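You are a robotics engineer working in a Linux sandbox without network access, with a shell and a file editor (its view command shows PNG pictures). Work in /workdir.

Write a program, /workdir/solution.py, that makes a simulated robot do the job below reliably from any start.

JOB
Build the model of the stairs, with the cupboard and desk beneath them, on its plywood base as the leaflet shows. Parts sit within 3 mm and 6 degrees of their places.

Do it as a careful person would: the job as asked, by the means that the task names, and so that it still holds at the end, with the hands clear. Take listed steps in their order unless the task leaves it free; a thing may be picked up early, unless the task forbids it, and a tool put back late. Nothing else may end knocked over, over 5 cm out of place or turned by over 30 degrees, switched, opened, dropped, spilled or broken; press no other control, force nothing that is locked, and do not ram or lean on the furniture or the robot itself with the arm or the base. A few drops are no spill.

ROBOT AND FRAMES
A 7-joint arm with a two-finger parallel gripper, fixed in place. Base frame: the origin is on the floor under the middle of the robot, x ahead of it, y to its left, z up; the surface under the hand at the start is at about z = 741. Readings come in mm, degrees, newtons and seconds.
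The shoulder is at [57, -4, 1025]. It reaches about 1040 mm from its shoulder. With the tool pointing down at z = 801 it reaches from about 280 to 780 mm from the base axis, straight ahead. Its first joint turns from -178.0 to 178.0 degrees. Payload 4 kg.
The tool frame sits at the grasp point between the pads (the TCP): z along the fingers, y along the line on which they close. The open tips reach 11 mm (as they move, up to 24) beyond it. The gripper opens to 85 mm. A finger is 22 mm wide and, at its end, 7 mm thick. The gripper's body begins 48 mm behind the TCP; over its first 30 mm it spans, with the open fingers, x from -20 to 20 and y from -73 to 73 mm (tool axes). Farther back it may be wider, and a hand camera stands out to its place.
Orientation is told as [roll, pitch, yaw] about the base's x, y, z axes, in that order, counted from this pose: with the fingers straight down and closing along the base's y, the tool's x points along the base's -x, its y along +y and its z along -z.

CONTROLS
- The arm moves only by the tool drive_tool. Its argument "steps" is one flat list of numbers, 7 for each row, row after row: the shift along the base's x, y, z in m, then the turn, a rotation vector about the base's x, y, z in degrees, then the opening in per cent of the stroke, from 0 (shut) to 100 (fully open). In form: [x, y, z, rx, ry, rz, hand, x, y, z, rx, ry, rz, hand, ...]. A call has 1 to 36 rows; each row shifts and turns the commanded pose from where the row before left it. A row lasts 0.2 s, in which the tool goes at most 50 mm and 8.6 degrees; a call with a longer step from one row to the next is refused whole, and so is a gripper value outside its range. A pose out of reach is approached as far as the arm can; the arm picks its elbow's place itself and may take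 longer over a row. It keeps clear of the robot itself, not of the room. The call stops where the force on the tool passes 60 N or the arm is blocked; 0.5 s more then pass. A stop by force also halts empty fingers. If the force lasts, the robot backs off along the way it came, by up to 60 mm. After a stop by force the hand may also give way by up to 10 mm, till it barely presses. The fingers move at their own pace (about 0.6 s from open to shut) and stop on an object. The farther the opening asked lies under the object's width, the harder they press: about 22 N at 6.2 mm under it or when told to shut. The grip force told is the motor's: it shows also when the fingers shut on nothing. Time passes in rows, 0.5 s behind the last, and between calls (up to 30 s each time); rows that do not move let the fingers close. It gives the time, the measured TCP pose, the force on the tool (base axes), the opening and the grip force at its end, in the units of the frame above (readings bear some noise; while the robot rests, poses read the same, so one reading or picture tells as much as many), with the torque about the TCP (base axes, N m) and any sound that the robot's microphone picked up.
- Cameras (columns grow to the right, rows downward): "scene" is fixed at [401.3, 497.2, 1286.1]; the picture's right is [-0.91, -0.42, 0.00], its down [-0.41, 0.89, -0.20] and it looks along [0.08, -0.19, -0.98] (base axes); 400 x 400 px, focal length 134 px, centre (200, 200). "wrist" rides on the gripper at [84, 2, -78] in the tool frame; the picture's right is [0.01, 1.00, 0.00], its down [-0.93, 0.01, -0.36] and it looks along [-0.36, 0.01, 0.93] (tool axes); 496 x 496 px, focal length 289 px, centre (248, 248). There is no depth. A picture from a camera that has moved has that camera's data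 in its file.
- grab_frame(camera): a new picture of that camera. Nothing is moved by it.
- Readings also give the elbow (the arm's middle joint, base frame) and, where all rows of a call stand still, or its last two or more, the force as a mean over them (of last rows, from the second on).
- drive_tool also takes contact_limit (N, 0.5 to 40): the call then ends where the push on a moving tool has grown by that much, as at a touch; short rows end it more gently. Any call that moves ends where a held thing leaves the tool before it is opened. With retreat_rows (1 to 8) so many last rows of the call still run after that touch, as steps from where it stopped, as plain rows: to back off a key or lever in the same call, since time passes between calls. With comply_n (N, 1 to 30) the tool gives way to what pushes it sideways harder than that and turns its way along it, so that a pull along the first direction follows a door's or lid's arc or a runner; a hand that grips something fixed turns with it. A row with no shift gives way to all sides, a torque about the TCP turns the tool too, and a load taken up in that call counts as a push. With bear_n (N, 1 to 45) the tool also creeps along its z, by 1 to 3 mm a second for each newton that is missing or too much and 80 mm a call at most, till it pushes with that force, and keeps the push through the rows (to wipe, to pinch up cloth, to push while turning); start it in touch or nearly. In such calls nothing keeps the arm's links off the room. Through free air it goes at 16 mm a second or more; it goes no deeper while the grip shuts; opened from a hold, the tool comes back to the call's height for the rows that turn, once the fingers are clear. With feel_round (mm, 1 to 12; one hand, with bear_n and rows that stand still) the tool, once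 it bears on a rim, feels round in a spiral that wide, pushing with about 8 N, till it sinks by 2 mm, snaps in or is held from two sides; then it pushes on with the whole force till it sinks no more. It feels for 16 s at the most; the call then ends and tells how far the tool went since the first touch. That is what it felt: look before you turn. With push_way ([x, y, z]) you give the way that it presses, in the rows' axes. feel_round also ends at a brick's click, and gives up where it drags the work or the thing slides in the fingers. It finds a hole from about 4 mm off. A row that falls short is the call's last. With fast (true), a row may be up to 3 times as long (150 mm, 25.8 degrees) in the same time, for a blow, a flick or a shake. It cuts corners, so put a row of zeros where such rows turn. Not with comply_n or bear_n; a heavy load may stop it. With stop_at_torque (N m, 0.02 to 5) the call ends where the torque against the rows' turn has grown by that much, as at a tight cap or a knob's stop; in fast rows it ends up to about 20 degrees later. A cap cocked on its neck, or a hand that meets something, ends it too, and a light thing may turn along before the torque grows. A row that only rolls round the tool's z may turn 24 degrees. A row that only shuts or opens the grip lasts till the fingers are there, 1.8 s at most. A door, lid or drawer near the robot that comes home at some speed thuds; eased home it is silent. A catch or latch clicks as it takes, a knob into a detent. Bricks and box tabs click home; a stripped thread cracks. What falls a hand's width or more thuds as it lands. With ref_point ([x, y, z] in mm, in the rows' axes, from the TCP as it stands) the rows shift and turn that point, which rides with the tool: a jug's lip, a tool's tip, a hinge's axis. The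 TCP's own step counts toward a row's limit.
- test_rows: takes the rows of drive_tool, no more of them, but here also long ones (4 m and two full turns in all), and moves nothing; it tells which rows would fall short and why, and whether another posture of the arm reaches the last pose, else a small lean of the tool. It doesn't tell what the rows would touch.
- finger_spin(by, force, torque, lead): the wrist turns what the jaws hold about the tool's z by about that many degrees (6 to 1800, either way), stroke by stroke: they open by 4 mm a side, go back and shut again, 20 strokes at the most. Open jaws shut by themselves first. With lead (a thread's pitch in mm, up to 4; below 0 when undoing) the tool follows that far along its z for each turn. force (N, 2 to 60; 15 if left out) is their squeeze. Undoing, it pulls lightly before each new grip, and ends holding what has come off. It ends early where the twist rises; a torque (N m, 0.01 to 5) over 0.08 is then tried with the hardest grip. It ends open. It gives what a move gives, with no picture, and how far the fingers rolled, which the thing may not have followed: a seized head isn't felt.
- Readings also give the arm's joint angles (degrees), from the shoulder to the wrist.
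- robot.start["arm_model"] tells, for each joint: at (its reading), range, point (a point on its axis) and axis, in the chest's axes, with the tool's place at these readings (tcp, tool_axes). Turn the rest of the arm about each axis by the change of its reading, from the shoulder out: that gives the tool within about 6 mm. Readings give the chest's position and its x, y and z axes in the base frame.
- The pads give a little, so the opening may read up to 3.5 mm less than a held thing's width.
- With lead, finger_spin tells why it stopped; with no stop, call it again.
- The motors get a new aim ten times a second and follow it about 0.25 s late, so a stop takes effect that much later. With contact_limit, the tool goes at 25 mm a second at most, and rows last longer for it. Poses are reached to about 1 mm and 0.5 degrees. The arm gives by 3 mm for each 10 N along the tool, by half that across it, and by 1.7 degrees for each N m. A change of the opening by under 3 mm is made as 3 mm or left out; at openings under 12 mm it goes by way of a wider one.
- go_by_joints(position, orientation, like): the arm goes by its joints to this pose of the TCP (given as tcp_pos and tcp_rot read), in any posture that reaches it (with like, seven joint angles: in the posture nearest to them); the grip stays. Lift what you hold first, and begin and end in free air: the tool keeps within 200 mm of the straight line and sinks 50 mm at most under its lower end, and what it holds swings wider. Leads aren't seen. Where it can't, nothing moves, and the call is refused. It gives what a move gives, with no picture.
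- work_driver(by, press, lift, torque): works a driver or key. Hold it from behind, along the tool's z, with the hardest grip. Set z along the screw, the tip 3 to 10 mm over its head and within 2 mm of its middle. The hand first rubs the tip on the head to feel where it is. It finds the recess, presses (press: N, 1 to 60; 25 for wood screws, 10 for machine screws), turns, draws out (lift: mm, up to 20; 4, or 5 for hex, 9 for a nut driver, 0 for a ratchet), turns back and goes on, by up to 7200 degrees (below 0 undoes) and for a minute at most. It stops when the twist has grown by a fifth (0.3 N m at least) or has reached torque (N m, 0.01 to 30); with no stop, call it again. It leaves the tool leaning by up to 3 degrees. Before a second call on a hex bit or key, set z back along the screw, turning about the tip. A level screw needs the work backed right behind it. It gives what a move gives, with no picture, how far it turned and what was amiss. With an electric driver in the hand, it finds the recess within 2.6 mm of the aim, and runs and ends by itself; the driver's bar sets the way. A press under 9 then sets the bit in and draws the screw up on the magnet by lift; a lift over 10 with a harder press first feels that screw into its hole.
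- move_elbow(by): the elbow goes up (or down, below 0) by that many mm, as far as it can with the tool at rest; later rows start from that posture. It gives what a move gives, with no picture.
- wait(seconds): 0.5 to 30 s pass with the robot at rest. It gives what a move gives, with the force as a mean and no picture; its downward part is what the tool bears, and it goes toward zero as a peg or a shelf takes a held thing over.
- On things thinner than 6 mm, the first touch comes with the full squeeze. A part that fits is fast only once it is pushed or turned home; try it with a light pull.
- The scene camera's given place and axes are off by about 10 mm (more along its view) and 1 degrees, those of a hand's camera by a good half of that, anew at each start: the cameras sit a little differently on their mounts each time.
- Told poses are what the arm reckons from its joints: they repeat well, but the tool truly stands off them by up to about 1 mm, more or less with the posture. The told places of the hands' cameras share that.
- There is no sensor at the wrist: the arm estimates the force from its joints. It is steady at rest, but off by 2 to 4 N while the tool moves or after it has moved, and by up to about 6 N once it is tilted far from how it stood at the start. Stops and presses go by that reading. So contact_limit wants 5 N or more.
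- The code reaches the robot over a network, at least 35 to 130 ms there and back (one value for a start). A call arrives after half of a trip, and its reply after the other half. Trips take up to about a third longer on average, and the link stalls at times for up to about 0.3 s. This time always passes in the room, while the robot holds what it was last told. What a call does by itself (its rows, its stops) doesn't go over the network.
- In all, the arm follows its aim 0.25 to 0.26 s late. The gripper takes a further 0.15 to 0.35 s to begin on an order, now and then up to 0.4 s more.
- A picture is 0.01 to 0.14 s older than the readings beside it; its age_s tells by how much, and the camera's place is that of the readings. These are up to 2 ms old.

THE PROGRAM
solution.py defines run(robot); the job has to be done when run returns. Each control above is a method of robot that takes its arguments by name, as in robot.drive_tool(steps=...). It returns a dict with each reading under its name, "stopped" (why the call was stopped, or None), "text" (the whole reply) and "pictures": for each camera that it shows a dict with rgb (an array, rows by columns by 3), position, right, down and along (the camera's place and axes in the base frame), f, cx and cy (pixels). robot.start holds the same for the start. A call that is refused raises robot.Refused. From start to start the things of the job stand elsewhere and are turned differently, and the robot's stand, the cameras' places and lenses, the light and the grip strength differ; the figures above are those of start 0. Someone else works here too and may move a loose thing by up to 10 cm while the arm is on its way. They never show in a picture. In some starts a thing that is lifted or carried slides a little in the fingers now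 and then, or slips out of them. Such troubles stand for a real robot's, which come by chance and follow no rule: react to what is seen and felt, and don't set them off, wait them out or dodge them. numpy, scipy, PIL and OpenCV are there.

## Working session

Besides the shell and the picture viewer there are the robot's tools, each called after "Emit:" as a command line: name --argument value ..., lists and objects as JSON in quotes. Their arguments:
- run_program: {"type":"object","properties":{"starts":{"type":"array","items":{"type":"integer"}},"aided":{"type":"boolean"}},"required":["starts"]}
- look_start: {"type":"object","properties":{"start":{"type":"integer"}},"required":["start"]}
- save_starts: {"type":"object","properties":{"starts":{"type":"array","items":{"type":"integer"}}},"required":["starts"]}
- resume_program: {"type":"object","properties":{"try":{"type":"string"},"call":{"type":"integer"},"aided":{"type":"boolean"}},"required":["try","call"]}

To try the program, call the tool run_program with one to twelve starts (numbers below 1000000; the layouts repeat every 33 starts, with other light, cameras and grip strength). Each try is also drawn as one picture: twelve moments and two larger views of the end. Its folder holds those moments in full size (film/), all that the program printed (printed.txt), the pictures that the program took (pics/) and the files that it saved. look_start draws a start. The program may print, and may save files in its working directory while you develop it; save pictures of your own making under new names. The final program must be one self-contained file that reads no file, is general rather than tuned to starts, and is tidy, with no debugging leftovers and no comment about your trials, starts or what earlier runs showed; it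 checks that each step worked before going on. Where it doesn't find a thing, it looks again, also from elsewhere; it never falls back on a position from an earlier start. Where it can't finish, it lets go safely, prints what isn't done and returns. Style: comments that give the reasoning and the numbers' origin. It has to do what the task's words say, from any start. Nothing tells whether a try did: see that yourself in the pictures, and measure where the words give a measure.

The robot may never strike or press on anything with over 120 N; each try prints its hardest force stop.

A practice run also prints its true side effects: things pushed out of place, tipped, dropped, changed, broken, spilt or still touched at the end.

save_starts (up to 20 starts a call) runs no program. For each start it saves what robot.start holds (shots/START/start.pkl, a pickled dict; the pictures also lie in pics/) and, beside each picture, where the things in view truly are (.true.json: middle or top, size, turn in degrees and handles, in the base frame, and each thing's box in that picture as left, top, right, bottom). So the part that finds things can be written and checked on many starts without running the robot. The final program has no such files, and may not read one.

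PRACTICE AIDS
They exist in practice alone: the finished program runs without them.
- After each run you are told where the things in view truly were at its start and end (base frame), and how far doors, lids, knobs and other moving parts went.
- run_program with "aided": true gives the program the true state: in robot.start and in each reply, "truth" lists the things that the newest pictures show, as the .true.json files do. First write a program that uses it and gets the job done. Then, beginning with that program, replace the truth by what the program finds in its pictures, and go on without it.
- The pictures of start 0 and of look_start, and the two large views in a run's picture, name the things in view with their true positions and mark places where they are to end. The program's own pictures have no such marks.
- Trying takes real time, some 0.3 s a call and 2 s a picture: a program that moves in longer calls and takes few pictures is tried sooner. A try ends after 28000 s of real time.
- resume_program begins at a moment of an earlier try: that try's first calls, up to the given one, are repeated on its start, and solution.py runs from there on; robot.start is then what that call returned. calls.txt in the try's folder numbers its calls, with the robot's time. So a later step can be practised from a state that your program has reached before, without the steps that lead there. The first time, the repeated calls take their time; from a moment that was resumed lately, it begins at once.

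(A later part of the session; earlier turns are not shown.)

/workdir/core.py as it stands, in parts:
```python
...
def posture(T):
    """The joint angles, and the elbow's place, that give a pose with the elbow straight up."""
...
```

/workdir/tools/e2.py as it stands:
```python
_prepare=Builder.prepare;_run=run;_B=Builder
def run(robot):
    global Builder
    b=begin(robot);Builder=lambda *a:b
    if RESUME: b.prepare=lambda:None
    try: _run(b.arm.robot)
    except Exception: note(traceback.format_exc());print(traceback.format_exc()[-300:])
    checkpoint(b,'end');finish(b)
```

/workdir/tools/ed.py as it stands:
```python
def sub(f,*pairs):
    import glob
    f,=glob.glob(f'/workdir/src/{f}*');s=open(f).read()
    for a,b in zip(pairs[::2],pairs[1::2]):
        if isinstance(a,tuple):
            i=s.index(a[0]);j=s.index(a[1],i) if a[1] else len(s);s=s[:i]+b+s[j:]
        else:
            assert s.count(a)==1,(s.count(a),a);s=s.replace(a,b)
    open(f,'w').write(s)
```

View /workdir/runs/041_start9/film.png

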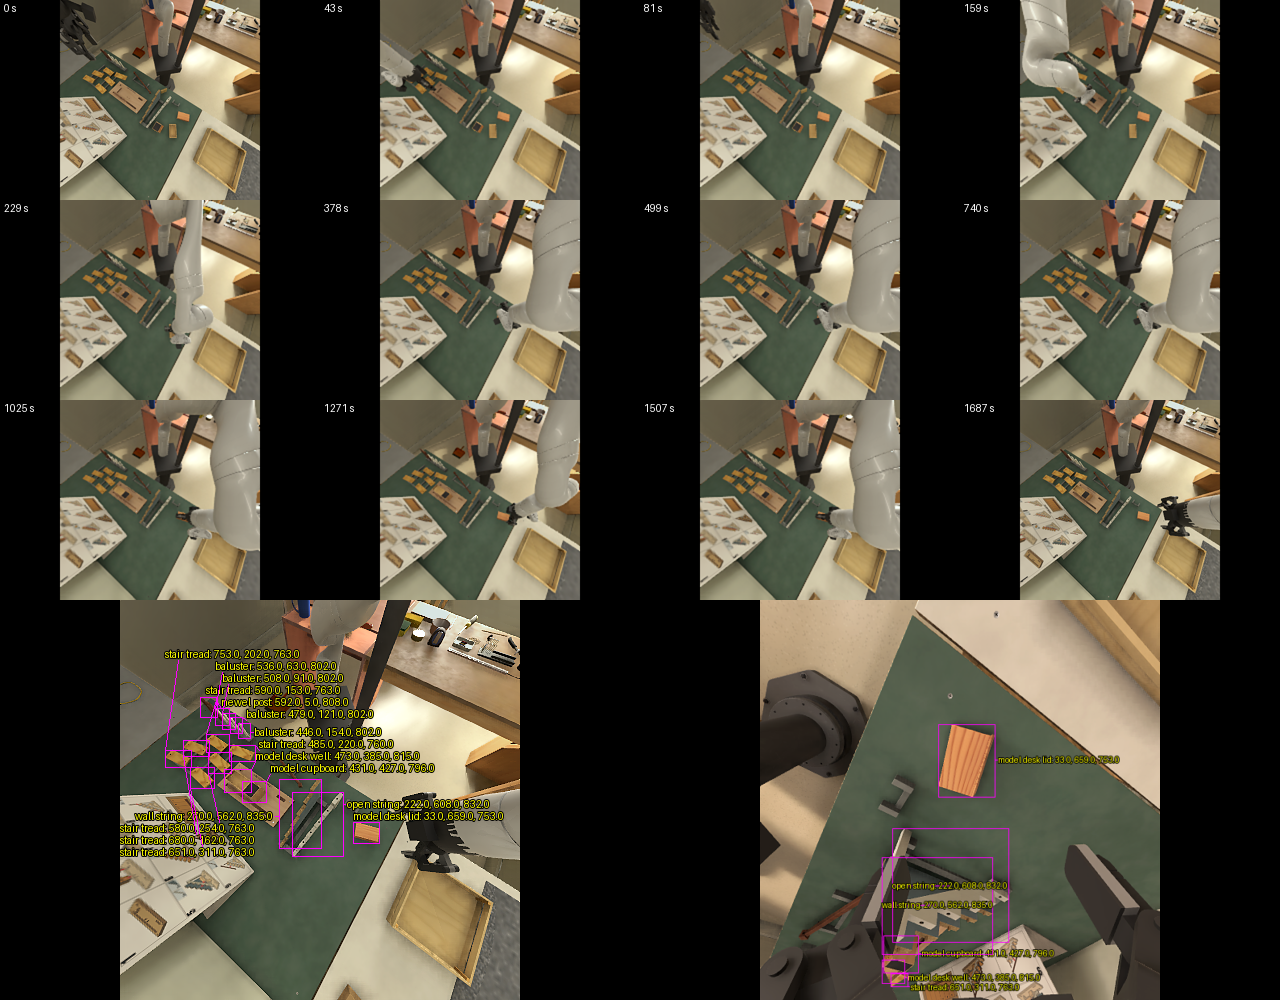

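```bash
cd /workdir/tools; python3 - <<'E'
from ed import sub
sub('50','''    j5, j6, j7 = posture(T)[0][4:]
    return min(reach, 150 - abs(j5), 113 - j6, j6 - 15, 172 - abs(j7))
''','''    # The fixed camera's mast stops the first joint at 108 degrees; the elbow gives way for some more.
    j1, *_, j5, j6, j7 = posture(T)[0]
    return min(reach, 114 - j1, 150 - abs(j5), 113 - j6, j6 - 15, 172 - abs(j7))
''')
E
cd ..; for s in 8 11; do echo "=== $s"; grep -v Gimbal runs/041_start$s/notes.txt | awk '/checkpoint 3 /{f=1} /checkpoint 4 /{f=0} f' | grep -vE "REVIEW|LEAN|checkpoint| way | at |sight|hover|move_elbow|stage " | cut -c1-170; done
```

```text
=== 8
stopover 31.84 (-357.3 -82.7 -10.7 | -12.0 0.0 -135.0)
pick desk lid 31.84 4.00 0.72 27.12 69.60 69.60 (0.0 -1.5 20.2 | 180.0 0.0 0.0)
 remeasure 39 0.79 (-453.1 -149.0 -10.4 | -12.3 -0.1 134.8)
 remeasure 40 0.89 (-453.4 -149.0 -10.4 | -12.1 -0.1 134.8)
 shut 52.70 (-0.1 0.1 -0.0 | 0.0 -0.1 -0.2) [ 0.  -0.2  1. ] 31.80 49.61
 held 41 0.82 91 (0.1 0.2 0.0 | 0.2 0.1 0.1) 52.70 TRUE [-0.6  0.3  0.1] foot -10.2 tilt 12
 held 42 0.78 91 (0.2 0.2 0.0 | 0.3 0.1 0.0) 52.70 TRUE [ 0.6 -0.7  1.1] foot -10.3 tilt 12
 down (0.1 0.0 -0.4 | -0.0 -0.2 0.2) [-0.5 -1.6  1.3] True J [ 38.  57. -28.  77.  34.  41.  72.] [ 338.9  212.8 1256. ]
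stopover 25.46 (-144.9 -96.7 26.7 | -120.0 -90.0 0.0)
pick desk lid 25.46 6.25 1.72 17.50 69.60 69.60 (14.8 -1.5 21.8 | 180.0 -45.0 180.0)
 remeasure 43 0.92 (-357.2 -83.2 -10.5 | -11.8 0.1 -134.8)
 remeasure 44 0.95 (-356.8 -82.8 -10.2 | -11.8 -0.1 -134.8)
 shut 52.70 (-0.4 0.1 -1.1 | -0.1 0.2 0.0) [ 0.7 -3.2  1.4] 30.00 49.61
 held 45 0.91 83 (0.1 -0.0 0.6 | 0.0 -0.2 -0.2) 52.70 TRUE [-0.5  0.  -0.1] foot -10.4 tilt 11
 held 46 0.84 83 (-0.3 -0.0 1.1 | 0.1 -0.0 -0.2) 52.70 TRUE [ 0.7 -0.   0.9] foot 0.8 tilt 90
 down (-0.4 0.1 0.2 | 0.0 -0.1 0.1) [-1.2  0.   0.8] True J [ 14.  76. -23.  37.  -7. 103. -43.] [ 457.1   93.  1128. ]
pick desk lid 8.94 6.53 1.72 0.69 18.50 18.50 (46.5 -32.8 -32.9 | 10.8 19.7 -176.3)
 remeasure 47 0.47 (-146.3 -97.4 26.7 | 120.4 -88.7 122.5)
 better 0.52 (-151.4 -94.9 27.6 | 107.3 -88.4 136.2)
TROUBLE the desk lid lies a little otherwise than it seemed to
pick desk lid 9.44 6.53 1.97 0.94 18.50 18.50 (46.5 -32.8 -32.9 | 10.8 19.7 -176.3)
 remeasure 48 0.62 (-151.9 -94.6 28.0 | 92.5 -88.4 152.1)
 remeasure 49 0.78 (-150.1 -94.5 27.2 | 33.3 -89.8 -148.1)
 shut 2.40 (-0.2 -0.1 0.4 | 0.1 -0.0 0.0) [ 1.8 -2.3  1.7] 77.20 0.00
 held 50 0.81 178 (-0.1 -0.0 0.7 | -0.1 0.1 -0.3) 2.40 TRUE [-0.9  0.7  0.3] foot 0.2 tilt 90
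STAGED (-178.0 -18.4 15.3 | 180.0 -12.6 -84.9)
TROUBLE STAGED
 hunt [51, 52, 53] 0.81 (-180.5 -20.0 2.3 | -179.4 0.3 -88.6)
 hunt [54, 55, 56] 0.85 (-180.8 -20.0 2.8 | -179.9 0.1 -88.5)
slide True DRAG13 (0, 0) 6 (-180.8 -20.0 2.8 | -179.9 0.1 -88.5) (-182.4 40.0 2.5 | -180.0 0.0 -88.5) (-174.4 -19.3 34.4 | 150.0 -0.0 -88.5)
 remeasure 61 0.78 (-180.8 -19.7 -15.2 | -179.8 0.2 -88.5)
 slid -0.80 [-0.3 -0.2  3.2] (-0.5 -1.0 1.7 | -0.5 -0.1 0.3) None
 hunt [62, 63, 64] 0.78 (-189.7 37.1 3.1 | 180.0 0.0 -89.7)
 hunt [65, 66, 67] 0.85 (-189.8 37.1 2.7 | -179.9 0.1 -89.7)
slide True DRAG13 (4, 0) 9 (-189.8 37.1 2.7 | -179.9 0.1 -89.7) (-189.3 -52.9 2.5 | 180.0 0.0 -89.7) (-178.5 35.6 35.8 | 144.7 -30.0 -170.0)
 remeasure 68 0.88 (-189.8 37.7 -15.2 | -179.9 -0.1 -89.9)
 slid -0.93 [ 1.3 -0.8  2.4] (-2.9 -1.4 1.5 | -0.2 0.5 0.2) None
 hunt [69, 70, 71] 0.76 (-186.8 -39.9 3.0 | 179.9 0.2 -96.8)
 hunt [72, 73, 74] 0.85 (-186.7 -40.0 2.7 | -179.8 0.1 -96.8)
stopover 23.68 (-153.9 -109.7 26.7 | -150.0 -90.0 0.0)
pick desk lid 23.68 7.33 2.81 13.53 18.50 18.50 (52.5 -32.7 -32.4 | -12.5 -35.3 7.3)
 remeasure 75 0.70 (-186.8 -40.0 -15.3 | -179.8 -0.1 -96.7)
 remeasure 76 0.81 (-186.7 -40.0 -14.8 | -179.9 -0.1 -96.7)
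 shut 2.40 (0.8 1.0 0.3 | -0.1 -0.1 0.3) [ 1.4 -0.7  0.5] 77.80 0.00
 held 77 0.69 62 (0.6 -0.1 0.6 | 0.6 -0.1 -0.3) 2.40 TRUE [-0.  -0.3  0.2] foot -0.6 tilt 179
  [254] drive_tool stopped in row 17: the held thing left the tool; the commanded pose is now the measured one [69, 36, 27, 112, 32, 17, 39]
TROUBLE the desk lid slipped out of the fingers
 hunt [78, 79, 80] 0.80 (56.0 0.1 68.1 | 2.6 1.1 -0.0)
 hunt [81, 82, 83] 0.75 (49.9 0.4 67.5 | 8.2 1.1 -0.5)
pick desk lid 3.04 0.00 2.01 1.03 73.50 73.50 (0.0 -5.8 9.0 | -168.0 0.0 0.0)
 remeasure 88 0.51 (50.1 -0.4 49.4 | 8.3 0.7 -0.3)
 better 0.62 (50.0 -1.8 49.2 | 7.9 0.7 -0.5)
TROUBLE the desk lid lies a little otherwise than it seemed to
slide True push (4, 0) 3 (50.0 -1.8 67.2 | 7.9 0.7 -0.5) (49.6 -31.8 67.2 | 7.9 0.7 -0.5) (37.3 25.7 98.7 | -144.7 30.0 -80.9)
 remeasure 89 0.47 (50.7 -3.2 50.0 | 9.4 0.1 0.1)
 better 0.58 (53.7 -3.9 48.9 | -8.3 0.2 179.7)
TROUBLE the desk lid lies a little otherwise than it seemed to
pick desk lid 1.86 0.00 0.83 1.03 73.50 73.50 (0.0 -5.8 9.0 | 168.0 0.0 -180.0)
 remeasure 90 0.39 (53.6 -6.3 48.5 | -5.8 -0.1 -179.1)
 better 0.88 (53.3 -2.8 48.8 | 5.7 0.1 -0.0)
TROUBLE the desk lid lies a little otherwise than it seemed to
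TROUBLE the desk lid lies where the hand cannot take it
 hunt [91, 92, 93] 0.68 (54.2 -4.3 67.4 | 51.6 0.6 0.7)
 hunt [94, 95, 96] 0.76 (53.5 0.4 68.6 | 6.7 0.4 -0.2)
pick desk lid 3.16 0.75 1.33 1.09 73.50 73.50 (5.2 -6.3 11.1 | -167.6 14.7 3.2)
 remeasure 101 0.48 (52.6 0.1 51.2 | 7.1 0.5 0.3)
 better 0.60 (49.9 7.1 51.6 | 0.5 -0.3 0.1)
TROUBLE the desk lid lies a little otherwise than it seemed to
slide True push (4, 0) 2 (49.9 7.1 69.6 | 0.5 -0.3 0.1) (50.0 -12.9 69.6 | 0.5 -0.3 0.1) (53.8 53.1 96.9 | 169.3 10.5 -0.9)
 remeasure 102 0.35 (50.9 5.4 51.5 | 0.3 -0.2 0.9)
 better 0.72 (49.9 3.0 50.6 | -1.3 0.1 -179.9)
TROUBLE the desk lid lies a little otherwise than it seemed to
slide True push (0, 0) 3 (49.9 3.0 68.6 | -1.3 0.1 -179.9) (49.8 33.0 68.6 | -1.3 0.1 -179.9) (38.0 -34.5 99.6 | 144.7 30.0 170.3)
 remeasure HIDDEN 103 37.59
 slid 0.87 [ 1.  -1.5  0.2] (-1.0 0.6 -0.1 | 0.1 -0.2 -0.1) None
 hunt [104, 105, 106] 0.68 (-170.5 17.0 14.8 | -167.7 8.5 -123.9)
 hunt [107, 108, 109] 0.76 (-170.7 16.9 14.7 | -167.1 8.6 -123.9)
stopover 18.74 (-175.5 -65.9 26.7 | -15.0 90.0 0.0)
pick desk lid 18.74 5.33 0.82 12.58 18.50 18.50 (-28.5 -32.8 -32.9 | 10.8 -19.7 176.3)
 remeasure 110 0.87 (-170.7 17.1 -3.6 | -167.1 8.7 -123.9)
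 remeasure 111 0.75 (-170.6 16.9 -3.3 | -167.2 8.6 -123.9)
 shut 2.40 (0.3 -0.6 -0.0 | -0.0 0.3 -0.2) [-0.3  0.3  0.4] 77.50 0.00
 held 112 0.73 99 (0.1 0.1 0.3 | -0.2 -0.4 0.0) 2.40 TRUE [ 0.5 -0.2  0.7] foot 0.1 tilt 165
 held 113 0.73 99 (0.0 0.1 0.3 | -0.4 -0.4 0.1) 2.40 TRUE [-0.8  0.6  0.4] foot 0.1 tilt 90
 down (-0.1 -0.5 -0.3 | 0.2 0.1 0.1) [ 1.4 -1.7  0.9] True J [  89.   80.   46.   64.   16.   79. -121.] [  73.   415.  1091.1]
pick desk lid 4.76 1.50 1.97 1.29 73.50 73.50 (-10.0 -6.4 11.8 | 166.2 29.3 173.2)
 remeasure 114 0.73 (-176.7 -65.2 26.8 | -4.4 89.8 10.9)
 remeasure 115 0.76 (-177.3 -65.1 27.3 | -24.7 89.9 -9.3)
 shut 57.50 (0.2 -0.9 -0.2 | -0.2 -0.2 -0.1) [0.7 0.  1. ] 32.80 53.51
 held 116 0.72 89 (0.2 -0.0 0.5 | 0.3 0.1 0.1) 57.50 TRUE [ 0.1 -1.1 -0.1] foot 0.6 tilt 90
 held 117 0.77 88 (0.2 0.0 0.6 | 0.3 0.0 0.1) 57.50 TRUE [0.2 0.3 1. ] foot 1.1 tilt 0
 held 118 0.76 88 (0.2 0.0 0.6 | 0.3 0.0 0.1) 57.50 TRUE [-0.6  0.2  0.5] foot 0.5 tilt 0
 down (0.6 0.1 0.1 | 0.2 -0.1 -0.2) [ 1.4 -1.3  0.7] True
INSPECT desk lid 0.65 (-1.2 -0.3 0.4 | -0.2 -0.6 -0.4) TRUE [0.4 0.2 0.8] foot 0.8 tilt 0
=== 11
stopover 23.95 (-365.8 -91.9 26.7 | 45.0 -90.0 0.0)
pick desk lid 23.95 1.67 1.23 21.06 73.50 73.50 (25.0 -5.8 9.0 | -168.0 0.0 0.0)
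 remeasure 39 0.74 (-349.6 -179.5 -0.4 | -1.5 0.1 -0.1)
 remeasure 40 0.76 (-349.5 -178.6 0.3 | -0.5 -0.0 0.0)
 shut 57.70 (0.0 0.2 -0.5 | 0.0 0.0 -0.3) [ 0.3 -0.3  0. ] 21.10 53.85
 held 41 0.79 110 (-0.5 0.2 -0.0 | -0.2 -0.2 0.4) 57.70 TRUE [ 0.2 -0.   0.7] foot 0.5 tilt 1
 held 42 0.74 110 (-0.4 0.1 -0.3 | -0.2 0.1 0.3) 57.70 TRUE [-1.2 -0.3 -0.1] foot -0.3 tilt 90
 down (0.3 -0.3 0.0 | 0.2 0.3 -0.0) [ 0.1 -1.8  2.4] True J [ 108.   86.    3.   58.   74.   98. -144.] [ -66.   399.9 1057. ]
pick desk lid 12.21 7.78 1.65 2.77 18.50 12.50 (55.5 -32.5 -31.2 | -14.3 -44.1 10.0)
 remeasure 43 0.65 (-367.0 -92.0 26.6 | -35.4 -89.8 79.1)
 remeasure 44 0.62 (-367.3 -92.2 26.8 | -11.5 -89.9 55.3)
 shut 2.30 (-0.2 0.3 -0.1 | -0.3 -0.2 0.2) [ 0.4 -2.1  2.8] 88.80 0.00
 held 45 0.61 74 (-0.1 -0.1 0.0 | 0.4 0.1 -0.1) 2.30 TRUE [ 0.4 -0.2  0.7] foot 1.5 tilt 90
STAGED (-171.9 2.8 14.9 | -161.1 -1.3 -84.3)
TROUBLE STAGED
 hunt [46, 47, 48] 0.76 (-182.0 -2.6 3.7 | -179.6 -0.2 -90.4)
 hunt [49, 50, 51] 0.75 (-182.1 -2.7 3.0 | -179.7 0.3 -90.4)
slide True DRAG13 (5, 0) 6 (-182.1 -2.7 3.0 | -179.7 0.3 -90.4) (-182.6 -62.7 2.5 | -180.0 0.0 -90.4) (-179.8 -14.1 33.0 | -180.0 -15.0 179.6)
 remeasure 56 0.78 (-181.7 -2.9 -15.4 | -179.4 0.4 -90.4)
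 slid -0.27 [-0.2 -0.2  3.4] (1.1 1.9 0.6 | -0.5 0.0 -0.1) None
 hunt [57, 58, 59] 0.69 (-183.0 -53.5 3.0 | -178.6 0.1 -91.8)
 hunt [60, 61, 62] 0.75 (-183.2 -53.3 3.0 | -179.8 0.3 -92.0)
stopover 29.75 (-370.7 -87.3 -15.5 | 180.0 0.0 -165.0)
pick desk lid 29.75 5.53 0.88 23.33 18.50 18.50 (38.0 -32.4 -30.6 | 10.2 0.0 180.0)
 remeasure 63 0.77 (-183.4 -52.9 -15.2 | -179.9 -0.1 -91.9)
 remeasure 64 0.82 (-183.1 -53.7 -15.4 | -179.9 0.1 -91.8)
 shut 2.30 (1.6 -0.4 0.6 | 0.1 -0.1 0.1) [-1.1 -1.4  2.5] 88.70 0.00
 held 65 0.70 184 (-0.2 -0.7 -0.3 | -8.4 0.6 0.3) 3.10 TRUE [-0.   0.4  0.6] foot 0.6 tilt 171
 NOT ARRIVED (1.1 -0.1 -4.6 | 0.9 -0.1 -0.2) [-0.9  0.3  0.5] [ 106.   48.   31.   93.  -23.   29. -109.]
 held 66 0.75 191 (-0.5 0.6 3.4 | 6.5 2.7 -0.1) 2.30 TRUE [ 0.8 -0.1 -0.3] foot -1.2 tilt 172
 held 67 0.75 191 (-0.0 0.0 -0.0 | -0.2 0.1 -0.0) 2.30 TRUE [ 0.9 -0.  -0.8] foot -0.7 tilt 179
 down (-0.3 -0.3 -1.6 | -0.2 0.1 0.1) [ 0.7 -0.6  0.3] True J [  97.   50.   25.   88.  -26.   35. -104.] [  26.   325.  1289.9]
stopover 18.62 (-165.5 -85.9 26.7 | -15.0 90.0 0.0)
pick desk lid 18.62 4.80 1.62 12.20 18.50 18.50 (-14.5 -32.7 -32.4 | -12.5 35.3 -7.3)
 remeasure 68 0.69 (-369.9 -87.8 -15.5 | -179.6 -0.1 -165.0)
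 remeasure 69 0.83 (-370.2 -86.9 -14.9 | -179.7 0.0 -164.9)
 shut 2.30 (0.6 -0.1 0.6 | 0.1 -0.3 -0.0) [-0.5 -2.6  0.1] 88.60 0.00
 held 70 0.82 102 (0.0 0.2 0.4 | 0.1 0.3 0.3) 2.30 TRUE [ 0.1 -0.7  0.8] foot 0.1 tilt 180
 held 71 0.73 85 (-0.1 0.4 0.9 | 0.9 -0.2 0.7) 2.30 TRUE [-1.1  0.4 -0.1] foot -0.3 tilt 90
 down (0.0 0.0 -0.6 | 0.2 0.0 0.1) [0.4 1.4 2.1] True J [106.  63.  28.  85.  24.  66.  47.] [ -36.9  363.  1215.1]
pick desk lid 5.18 1.50 2.41 1.27 73.50 73.50 (-10.0 -6.4 11.8 | 166.2 29.3 173.2)
 remeasure 72 0.44 (-165.8 -87.4 26.4 | -167.6 89.9 -156.2)
 better 0.63 (-169.2 -86.5 27.1 | 31.0 89.6 50.3)
TROUBLE the desk lid lies a little otherwise than it seemed to
pick desk lid 5.52 2.25 1.70 1.57 73.50 73.50 (-14.2 -6.2 10.9 | 163.3 43.8 168.3)
 remeasure 73 0.48 (-169.5 -86.4 26.9 | 38.9 89.6 59.2)
 better 0.64 (-168.0 -85.1 27.2 | 112.8 89.4 128.9)
TROUBLE the desk lid lies a little otherwise than it seemed to
pick desk lid 5.69 1.50 2.67 1.52 73.50 73.50 (-10.0 -6.4 11.8 | 166.2 29.3 173.2)
 remeasure 74 0.67 (-167.4 -86.5 26.8 | 131.9 89.7 147.5)
 remeasure 75 0.75 (-167.3 -86.6 26.7 | -159.9 89.7 -144.4)
 shut 57.70 (-0.9 -0.0 -0.1 | 0.1 -0.0 -0.2) [ 0.2 -2.3  0.6] 18.90 53.85
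 held 76 0.63 93 (-0.0 0.0 0.5 | -0.0 -0.2 0.3) 57.70 TRUE [ 0.1 -0.5  0.9] foot 0.7 tilt 90
 held 77 0.66 93 (0.1 0.1 0.5 | -0.1 -0.5 0.2) 57.70 TRUE [-0.2  0.1  0.3] foot 0.6 tilt 0
 held 78 0.57 93 (0.1 0.1 0.5 | 0.1 -0.5 0.3) 57.70 TRUE [-0.2  0.7  0.6] foot 0.6 tilt 0
 down (0.2 0.2 0.6 | -0.2 0.1 0.2) [0.  0.3 1.9] True
INSPECT desk lid 0.72 (0.7 0.1 0.1 | 0.1 -0.2 0.1) TRUE [-0.2  0.4  0.6] foot 0.6 tilt 0
```

```bash
cd /workdir; ls; ls src tools; wc -l src/*.py; cat build.sh; cat tools/final.py
```

```text
build.sh
core.py
data
final.py
final_037.py
final_040.py
keep
pics
runs
shots
solution.py
src
start0
tools
v
src:
00_doc.py
05_dev.py
10_geometry.py
20_models.py
25_plan.py
30_vision.py
40_search.py
50_arm.py
60_bench.py
70_finder.py
80_hands.py
85_nudge.py
90_builder.py

tools:
ba.py
chk.py
col.py
dev.py
devlog.py
dr.py
dr2.py
dr3.py
e1.py
e10.py
e11.py
e2.py
e3.py
e4.py
e5.py
e6.py
e7.py
e8.py
e9.py
ed.py
end040.py
f.sh
final.py
geo.py
hb.py
hr.py
land.py
lint.py
m1.py
m2.py
m3.py
m4.py
m5.py
m6.py
m7.py
mont.py
mosaic.py
mv.py
pfit.py
pv.py
racks.py
res.py
s2.py
see.py
show.py
sl.py
sl2.py
sl3.py
sm.py
st.py
st2.py
t1.py
t10.py
t11.py
t12.py
t13.py
t14.py
t15.py
t16.py
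t17.py
t18.py
t19.py
t2.py
t20.py
t21.py
t22.py
t23.py
t24.py
t25.py
t26.py
t27.py
t28.py
t29.py
t3.py
t30.py
t31.py
t32.py
t33.py
t4.py
t40.py
t41.py
t42.py
t43.py
t44.py
t45.py
t46.py
t47.py
t48.py
t49.py
t5.py
t50.py
t51.py
t52.py
t53.py
t6.py
t60.py
t61.py
t62.py
t63.py
t7.py
t70.py
t71.py
t72.py
t73.py
t74.py
t75.py
t8.py
t9.py
top.py
tr.py
why.py
xlib.py
    16 src/00_doc.py
    18 src/05_dev.py
   266 src/10_geometry.py
   132 src/20_models.py
   173 src/25_plan.py
   210 src/30_vision.py
   203 src/40_search.py
   169 src/50_arm.py
   348 src/60_bench.py
   273 src/70_finder.py
   345 src/80_hands.py
   183 src/85_nudge.py
   317 src/90_builder.py
  2653 total
#!/bin/sh
# build.sh [dev file]: core.py = the program; solution.py = program (+ dev file)
cd /workdir; cat src/*.py > core.py
if [ -n "$1" ]; then cat core.py tools/devlog.py "$@" > solution.py; else cp core.py solution.py; fi
# final.py : src without the dev notes -> /workdir/final.py
import ast,glob,re
s=''.join(open(f).read() for f in sorted(glob.glob('/workdir/src/*.py')) if '05_dev' not in f)
def dev(n):
    if isinstance(n,ast.Expr) and isinstance(n.value,ast.Call) and isinstance(n.value.func,ast.Name): return n.value.func.id in('note','mark','checkpoint')
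    return isinstance(n,(ast.For,ast.If)) and not n.orelse and all(map(dev,n.body))
drop=set()
for n in ast.walk(ast.parse(s)):
    if dev(n): drop|=set(range(n.lineno,n.end_lineno+1))
s=''.join(l for k,l in enumerate(s.splitlines(True),1) if k not in drop)
s=s.replace('found = self.refit_base(views, [2, 2,','self.refit_base(views, [2, 2,')
ast.parse(s);open('/workdir/final.py','w').write(s);print(len(s.splitlines()),'lines')
```

```bash
cd /workdir; cat src/*.py > core.py; python3 tools/final.py; python3 tools/lint.py; awk 'length>120' final.py; python3 -W error -c "import final"; diff final_040.py final.py
```

```text
2588 lines
unused arg room 2216
unused name ENOUGH 1189
unused name CELL 806
unused name LEVEL_STEP 806
undefined set()
496a497
> LIP_AXES = turn(-10.2 * EX)        # z up the lid's splayed lip
521c522,525
<     + rough_grips((0, -2.8, 0), EY, 55.6, 3, EZ),
---
>     # On its back it may leave no room beside it, but then its lip stands up.
>     + [grip for x in (0, -20, 20, -38, 38) for grip in
>        rough_grips((x, -2.8, 0), EY, 55.6, 3, EZ, cost=1 + abs(x) / 10)
>        + rough_grips((x, -29.3, -13.2), LIP_AXES[:3, 1], 2.5, 7, LIP_AXES[:3, 2], cost=3 + abs(x) / 15)],
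745a750
> FEW_POINTS = 45       # a fit on fewer tells nothing; the smallest part shows about 70 when it is in plain view
1035,1036c1040,1042
<     j5, j6, j7 = posture(T)[0][4:]
<     return min(reach, 150 - abs(j5), 113 - j6, j6 - 15, 172 - abs(j7))
---
>     # The fixed camera's mast stops the first joint at 108 degrees; the elbow gives way for some more.
>     j1, *_, j5, j6, j7 = posture(T)[0]
>     return min(reach, 114 - j1, 150 - abs(j5), 113 - j6, j6 - 15, 172 - abs(j7))
1240a1247,1249
>     def loose(self):
>         return [p for p in self.parts if not p.fitted and p.pose is not None]
> 
1673c1682
<         for part in [p for p in self.parts if p.pose is not None and not p.fitted]:
---
>         for part in self.loose():
1839a1849,1854
>         def newest(T):
>             return fit(shape, T, views[-1:], [0.3] * 6, blockers=blockers, reaches=(1.5,))
>         shown = newest(part.pose).count
>         if shown < FEW_POINTS:        # something hides it from here
>             return
> 
1842c1857,1858
<             return fit(shape, T, views[-1:], [0.3] * 6, blockers=blockers, reaches=(1.5,)).support, T
---
>             found = newest(T)
>             return found.support * (found.count > 0.6 * shown), T
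2078,2079c2094,2095
<         onward, loose = self.any_prospect(part), [p for p in self.parts if not p.fitted and p.pose is not None]
<         near = [p for p in loose if p is not part and norm((p.pose - part.pose)[:3, 3]) < p.shape.radius + 250]
---
>         onward = self.any_prospect(part)
>         near = [p for p in self.loose() if p is not part and norm((p.pose - part.pose)[:3, 3]) < p.shape.radius + 250]
2085a2102,2109
>     def make_room(self, part):
>         """Take a loose part out of the room that the hand needs round this one, though that alone does not free it."""
>         def gap(other, T):
>             return other.shape.distance(apply(inv(T) @ part.pose, part.shape.cloud)).min()
>         near = [p for p in self.loose() if p is not part and gap(p, p.pose) < 50]
>         return any(self.regrip(other, lambda T: gap(other, T) > 100)
>                    for other in sorted(near, key=lambda p: gap(p, p.pose)))
> 
2310c2334
<         if found.count > 50:
---
>         if found.count > FEW_POINTS:
2430,2431c2454
<         along = [p for p in self.parts[::-1] if not p.fitted and p.pose is not None
<                  and norm((p.pose - self.base @ p.place)[:3, 3]) < 35]
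---
>         along = [p for p in self.loose()[::-1] if norm((p.pose - self.base @ p.place)[:3, 3]) < 35]
2457c2480
<         loose = [p for p in self.parts if p.kind is part.kind and not p.fitted and p.pose is not None]
---
>         loose = [p for p in self.loose() if p.kind is part.kind]
2469,2470c2492,2494
<         """For a part that no grip takes straight to its place."""
<         moves = self.regrip, self.nudge, self.clear_way, functools.partial(self.nudge, surely=False)
---
>         """For a part that no grip takes straight to its place. Moves that surely help come before those that may."""
>         moves = [self.regrip, self.nudge, self.clear_way, functools.partial(self.nudge, surely=False)]
>         moves.insert(3 if self.tries.total() > 2 else 4, self.make_room)
2482c2506
<         loose = [p for p in self.parts if p.kind is not part.kind and not p.fitted and p.pose is not None]
---
>         loose = [p for p in self.loose() if p.kind is not part.kind]
```

```bash
cd /workdir; cat tools/e11.py; df -h /workdir | tail -1; du -sh runs
```

```text
# stages the lid in the gap at the base's low end (practice of the recovery only); the build ends after the strings
_work=Builder.work_on;_steps=leaflet_steps
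def work_on(self,p):
    arm=self.arm
    if p.kind is TREADS: raise SystemError('staged end')
    if p.kind is not LIDS or getattr(p,'staged',0): return _work(self,p)
    rng=np.random.default_rng(int(abs(self.base[0,3])*1000));face=int(rng.random()<.8)
    x,y,yaw=rng.uniform(-178,-160),rng.uniform(-40,30),rng.choice([-90,-90,90])+rng.normal()*4
    for dz,dx in ((3,0),(12,0),(20,6),(25,14),(30,22)):
        T=self.top@shift(dx,0,dz)@inv(self.top)@self.settled(LID,self.top@shift(x,y)@turn(yaw*EZ)@LIDS.faces[face]@shift(y=2.8));goal=self.holds(p,T)
        if any(goal(k).cost<np.inf for k in range(len(LIDS.grips))): break
    plan=best_plan(LIDS,self.holds(p,p.pose),goal)
    if plan:
        self.pick(p,plan);self.carry(shift(z=25)@T);arm.glide(straight(arm.aim,T@inv(self.in_hand),6));self.let_go(plan.place.opening)
        p.staged=1;self.tries.clear();note('STAGED',ps(inv(self.top)@T));raise Trouble('STAGED')
    self.final_holds=lambda q:goal
    try:
        if not self.regrip(p): p.staged=1;note('STAGED not')
    finally: del self.final_holds
Builder.work_on=work_on
/dev/vda        252G  4.4G   77G   6% /
2.7G	runs
```

```bash
cd /workdir; ./build.sh tools/e2.py tools/e11.py; rm -rf runs/*/pics; tail -5 solution.py
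```

```text
    self.final_holds=lambda q:goal
    try:
        if not self.regrip(p): p.staged=1;note('STAGED not')
    finally: del self.final_holds
Builder.work_on=work_on
```

Emit:
run_program --starts '[170,9]' --aided true

```text
start 170: the program ran to its end; ended at 892 s after 395 calls; force stops 0; side effects: none; picture: runs/042_start170/film.png
truly, at the start (base frame, mm): model cupboard middle [167.0, 731.0, 772.0], turned -138.0 degrees; model desk leg middle [76.0, 387.0, 771.0], turned -22.0 degrees; model desk well middle [77.0, 644.0, 751.0], turned -129.0 degrees; model desk lid middle [-24.0, 518.0, 756.0], turned -107.0 degrees; wall string middle [185.0, 541.0, 828.0], turned -127.0 degrees; open string middle [114.0, 579.0, 823.0], turned -126.0 degrees; stair tread middle [496.0, 215.0, 757.0], turned 68.0 degrees; newel post middle [488.0, 109.0, 802.0], turned -37.0 degrees; stair tread middle [600.0, 131.0, 757.0], turned 40.0 degrees; baluster middle [418.0, 162.0, 796.0], turned -37.0 degrees; stair tread middle [565.0, 279.0, 757.0], turned 59.0 degrees; baluster middle [455.0, 134.0, 796.0], turned -37.0 degrees; stair tread middle [645.0, 171.0, 757.0], turned 39.0 degrees; baluster middle [552.0, 60.0, 796.0], turned -37.0 degrees; stair tread middle [596.0, 347.0, 757.0], turned 67.0 degrees; baluster middle [584.0, 36.0, 796.0], turned -37.0 degrees
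truly, at the end (base frame, mm): model cupboard middle [363.0, 430.0, 790.0], turned -37.0 degrees; model desk well middle [411.0, 394.0, 809.0], turned 143.0 degrees; model desk lid middle [409.0, 392.0, 811.0], turned -37.0 degrees; wall string middle [392.0, 458.0, 835.0], turned -37.0 degrees; open string middle [344.0, 394.0, 833.0], turned -37.0 degrees; stair tread middle [496.0, 215.0, 757.0], turned 68.0 degrees; newel post middle [488.0, 109.0, 802.0], turned -37.0 degrees; stair tread middle [600.0, 131.0, 757.0], turned 40.0 degrees; baluster middle [418.0, 162.0, 796.0], turned -37.0 degrees; stair tread middle [565.0, 279.0, 757.0], turned 59.0 degrees; baluster middle [455.0, 134.0, 796.0], turned -37.0 degrees; stair tread middle [645.0, 171.0, 757.0], turned 39.0 degrees; baluster middle [552.0, 60.0, 796.0], turned -37.0 degrees; stair tread middle [596.0, 347.0, 757.0], turned 67.0 degrees; baluster middle [584.0, 36.0, 796.0], turned -37.0 degrees; stair tread middle [714.0, 251.0, 757.0], turned 51.0 degrees
Trouble: STAGED.
Trouble: the desk lid slipped out of the fingers.
Trouble: the desk lid does not sit in its place.
Trouble: the desk lid lies a little otherwise than it seemed to.
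Trouble: the fingers did not close on the desk lid.
Trouble: the desk lid lies a little otherwise than it seemed to.
Trouble: the fingers did not close on the desk lid.
Trouble: the desk lid lies a little otherwise than it seemed to.
r.build()
    ~~~~~~~~~~~~~^^
  File "solution.py", line 2607, in build
    self.work_on(part)
    ~~~~~~~~~~~~^^^^^^
  File "solution.py", line 2710, in work_on
    if p.kind is TREADS: raise SystemError('staged end')
                         ^^^^^^^^^^^^^^^^^^^^^^^^^^^^^^^
SystemError: staged end

start 9: the program ran to its end; ended at 391 s after 182 calls; force stops 0; side effects: none; picture: runs/042_start9/film.png
truly, at the start (base frame, mm): model cupboard middle [236.0, 695.0, 778.0], turned 138.0 degrees; model desk leg middle [140.0, 433.0, 777.0], turned -77.0 degrees; model desk well middle [138.0, 742.0, 757.0], turned -102.0 degrees; model desk lid middle [34.0, 661.0, 753.0], turned 152.0 degrees; wall string middle [270.0, 562.0, 835.0], turned -136.0 degrees; open string middle [222.0, 608.0, 832.0], turned -141.0 degrees; stair tread middle [485.0, 220.0, 760.0], turned 60.0 degrees; newel post middle [592.0, 5.0, 808.0], turned -46.0 degrees; stair tread middle [590.0, 153.0, 763.0], turned 45.0 degrees; baluster middle [508.0, 91.0, 802.0], turned -46.0 degrees; stair tread middle [580.0, 254.0, 763.0], turned 39.0 degrees; baluster middle [536.0, 63.0, 802.0], turned -46.0 degrees; stair tread middle [680.0, 162.0, 763.0], turned 57.0 degrees; baluster middle [446.0, 154.0, 802.0], turned -46.0 degrees; stair tread middle [651.0, 311.0, 763.0], turned 39.0 degrees; baluster middle [479.0, 121.0, 802.0], turned -46.0 degrees
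truly, at the end (base frame, mm): model cupboard middle [431.0, 427.0, 796.0], turned -45.0 degrees; model desk lid middle [470.0, 383.0, 817.0], turned -46.0 degrees; wall string middle [464.0, 451.0, 842.0], turned -46.0 degrees; open string middle [406.0, 395.0, 839.0], turned -46.0 degrees; stair tread middle [485.0, 220.0, 760.0], turned 60.0 degrees; newel post middle [592.0, 5.0, 808.0], turned -46.0 degrees; stair tread middle [590.0, 153.0, 763.0], turned 45.0 degrees; baluster middle [508.0, 91.0, 802.0], turned -46.0 degrees; stair tread middle [580.0, 254.0, 763.0], turned 39.0 degrees; stair tread middle [680.0, 162.0, 763.0], turned 57.0 degrees; baluster middle [446.0, 154.0, 802.0], turned -46.0 degrees; stair tread middle [651.0, 311.0, 763.0], turned 39.0 degrees; baluster middle [479.0, 121.0, 802.0], turned -46.0 degrees; stair tread middle [753.0, 202.0, 763.0], turned 53.0 degrees; newel post middle [564.0, 34.0, 808.0], turned -46.0 degrees; handrail middle [307.0, 318.0, 768.0], turned -96.0 degrees
r.build()
    ~~~~~~~~~~~~~^^
  File "solution.py", line 2607, in build
    self.work_on(part)
    ~~~~~~~~~~~~^^^^^^
  File "solution.py", line 2710, in work_on
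    if p.kind is TREADS: raise SystemError('staged end')
                         ^^^^^^^^^^^^^^^^^^^^^^^^^^^^^^^
SystemError: staged end
```

```bash
cd /workdir; for s in 170 9; do echo == $s; grep -n "TROUBLE\|STAGED\|REPLAN\|Replan" runs/042_start$s/notes.txt | cut -c1-200; done; cd tools; python3 chk.py 042 | cut -c1-220
```

```text
== 170
93:STAGED (-152.9 22.4 38.9 | 10.2 0.0 -90.4)
94:TROUBLE STAGED
119:TROUBLE the desk lid slipped out of the fingers
151:TROUBLE the desk lid does not sit in its place
156:TROUBLE the desk lid lies a little otherwise than it seemed to
164:TROUBLE the fingers did not close on the desk lid
177:TROUBLE the desk lid lies a little otherwise than it seemed to
184:TROUBLE the fingers did not close on the desk lid
197:TROUBLE the desk lid lies a little otherwise than it seemed to
== 9
86:STAGED not
042_start170 worst 1.1 string4 tilt 0 tread9 turn 0.2 string5 unlisted tread6 tread7 tread8 tread9
042_start9 worst 0.8 sk leg1 tilt 0 tread9 turn 0.5 string5 unlisted tread6 tread7 tread8 tread9
```

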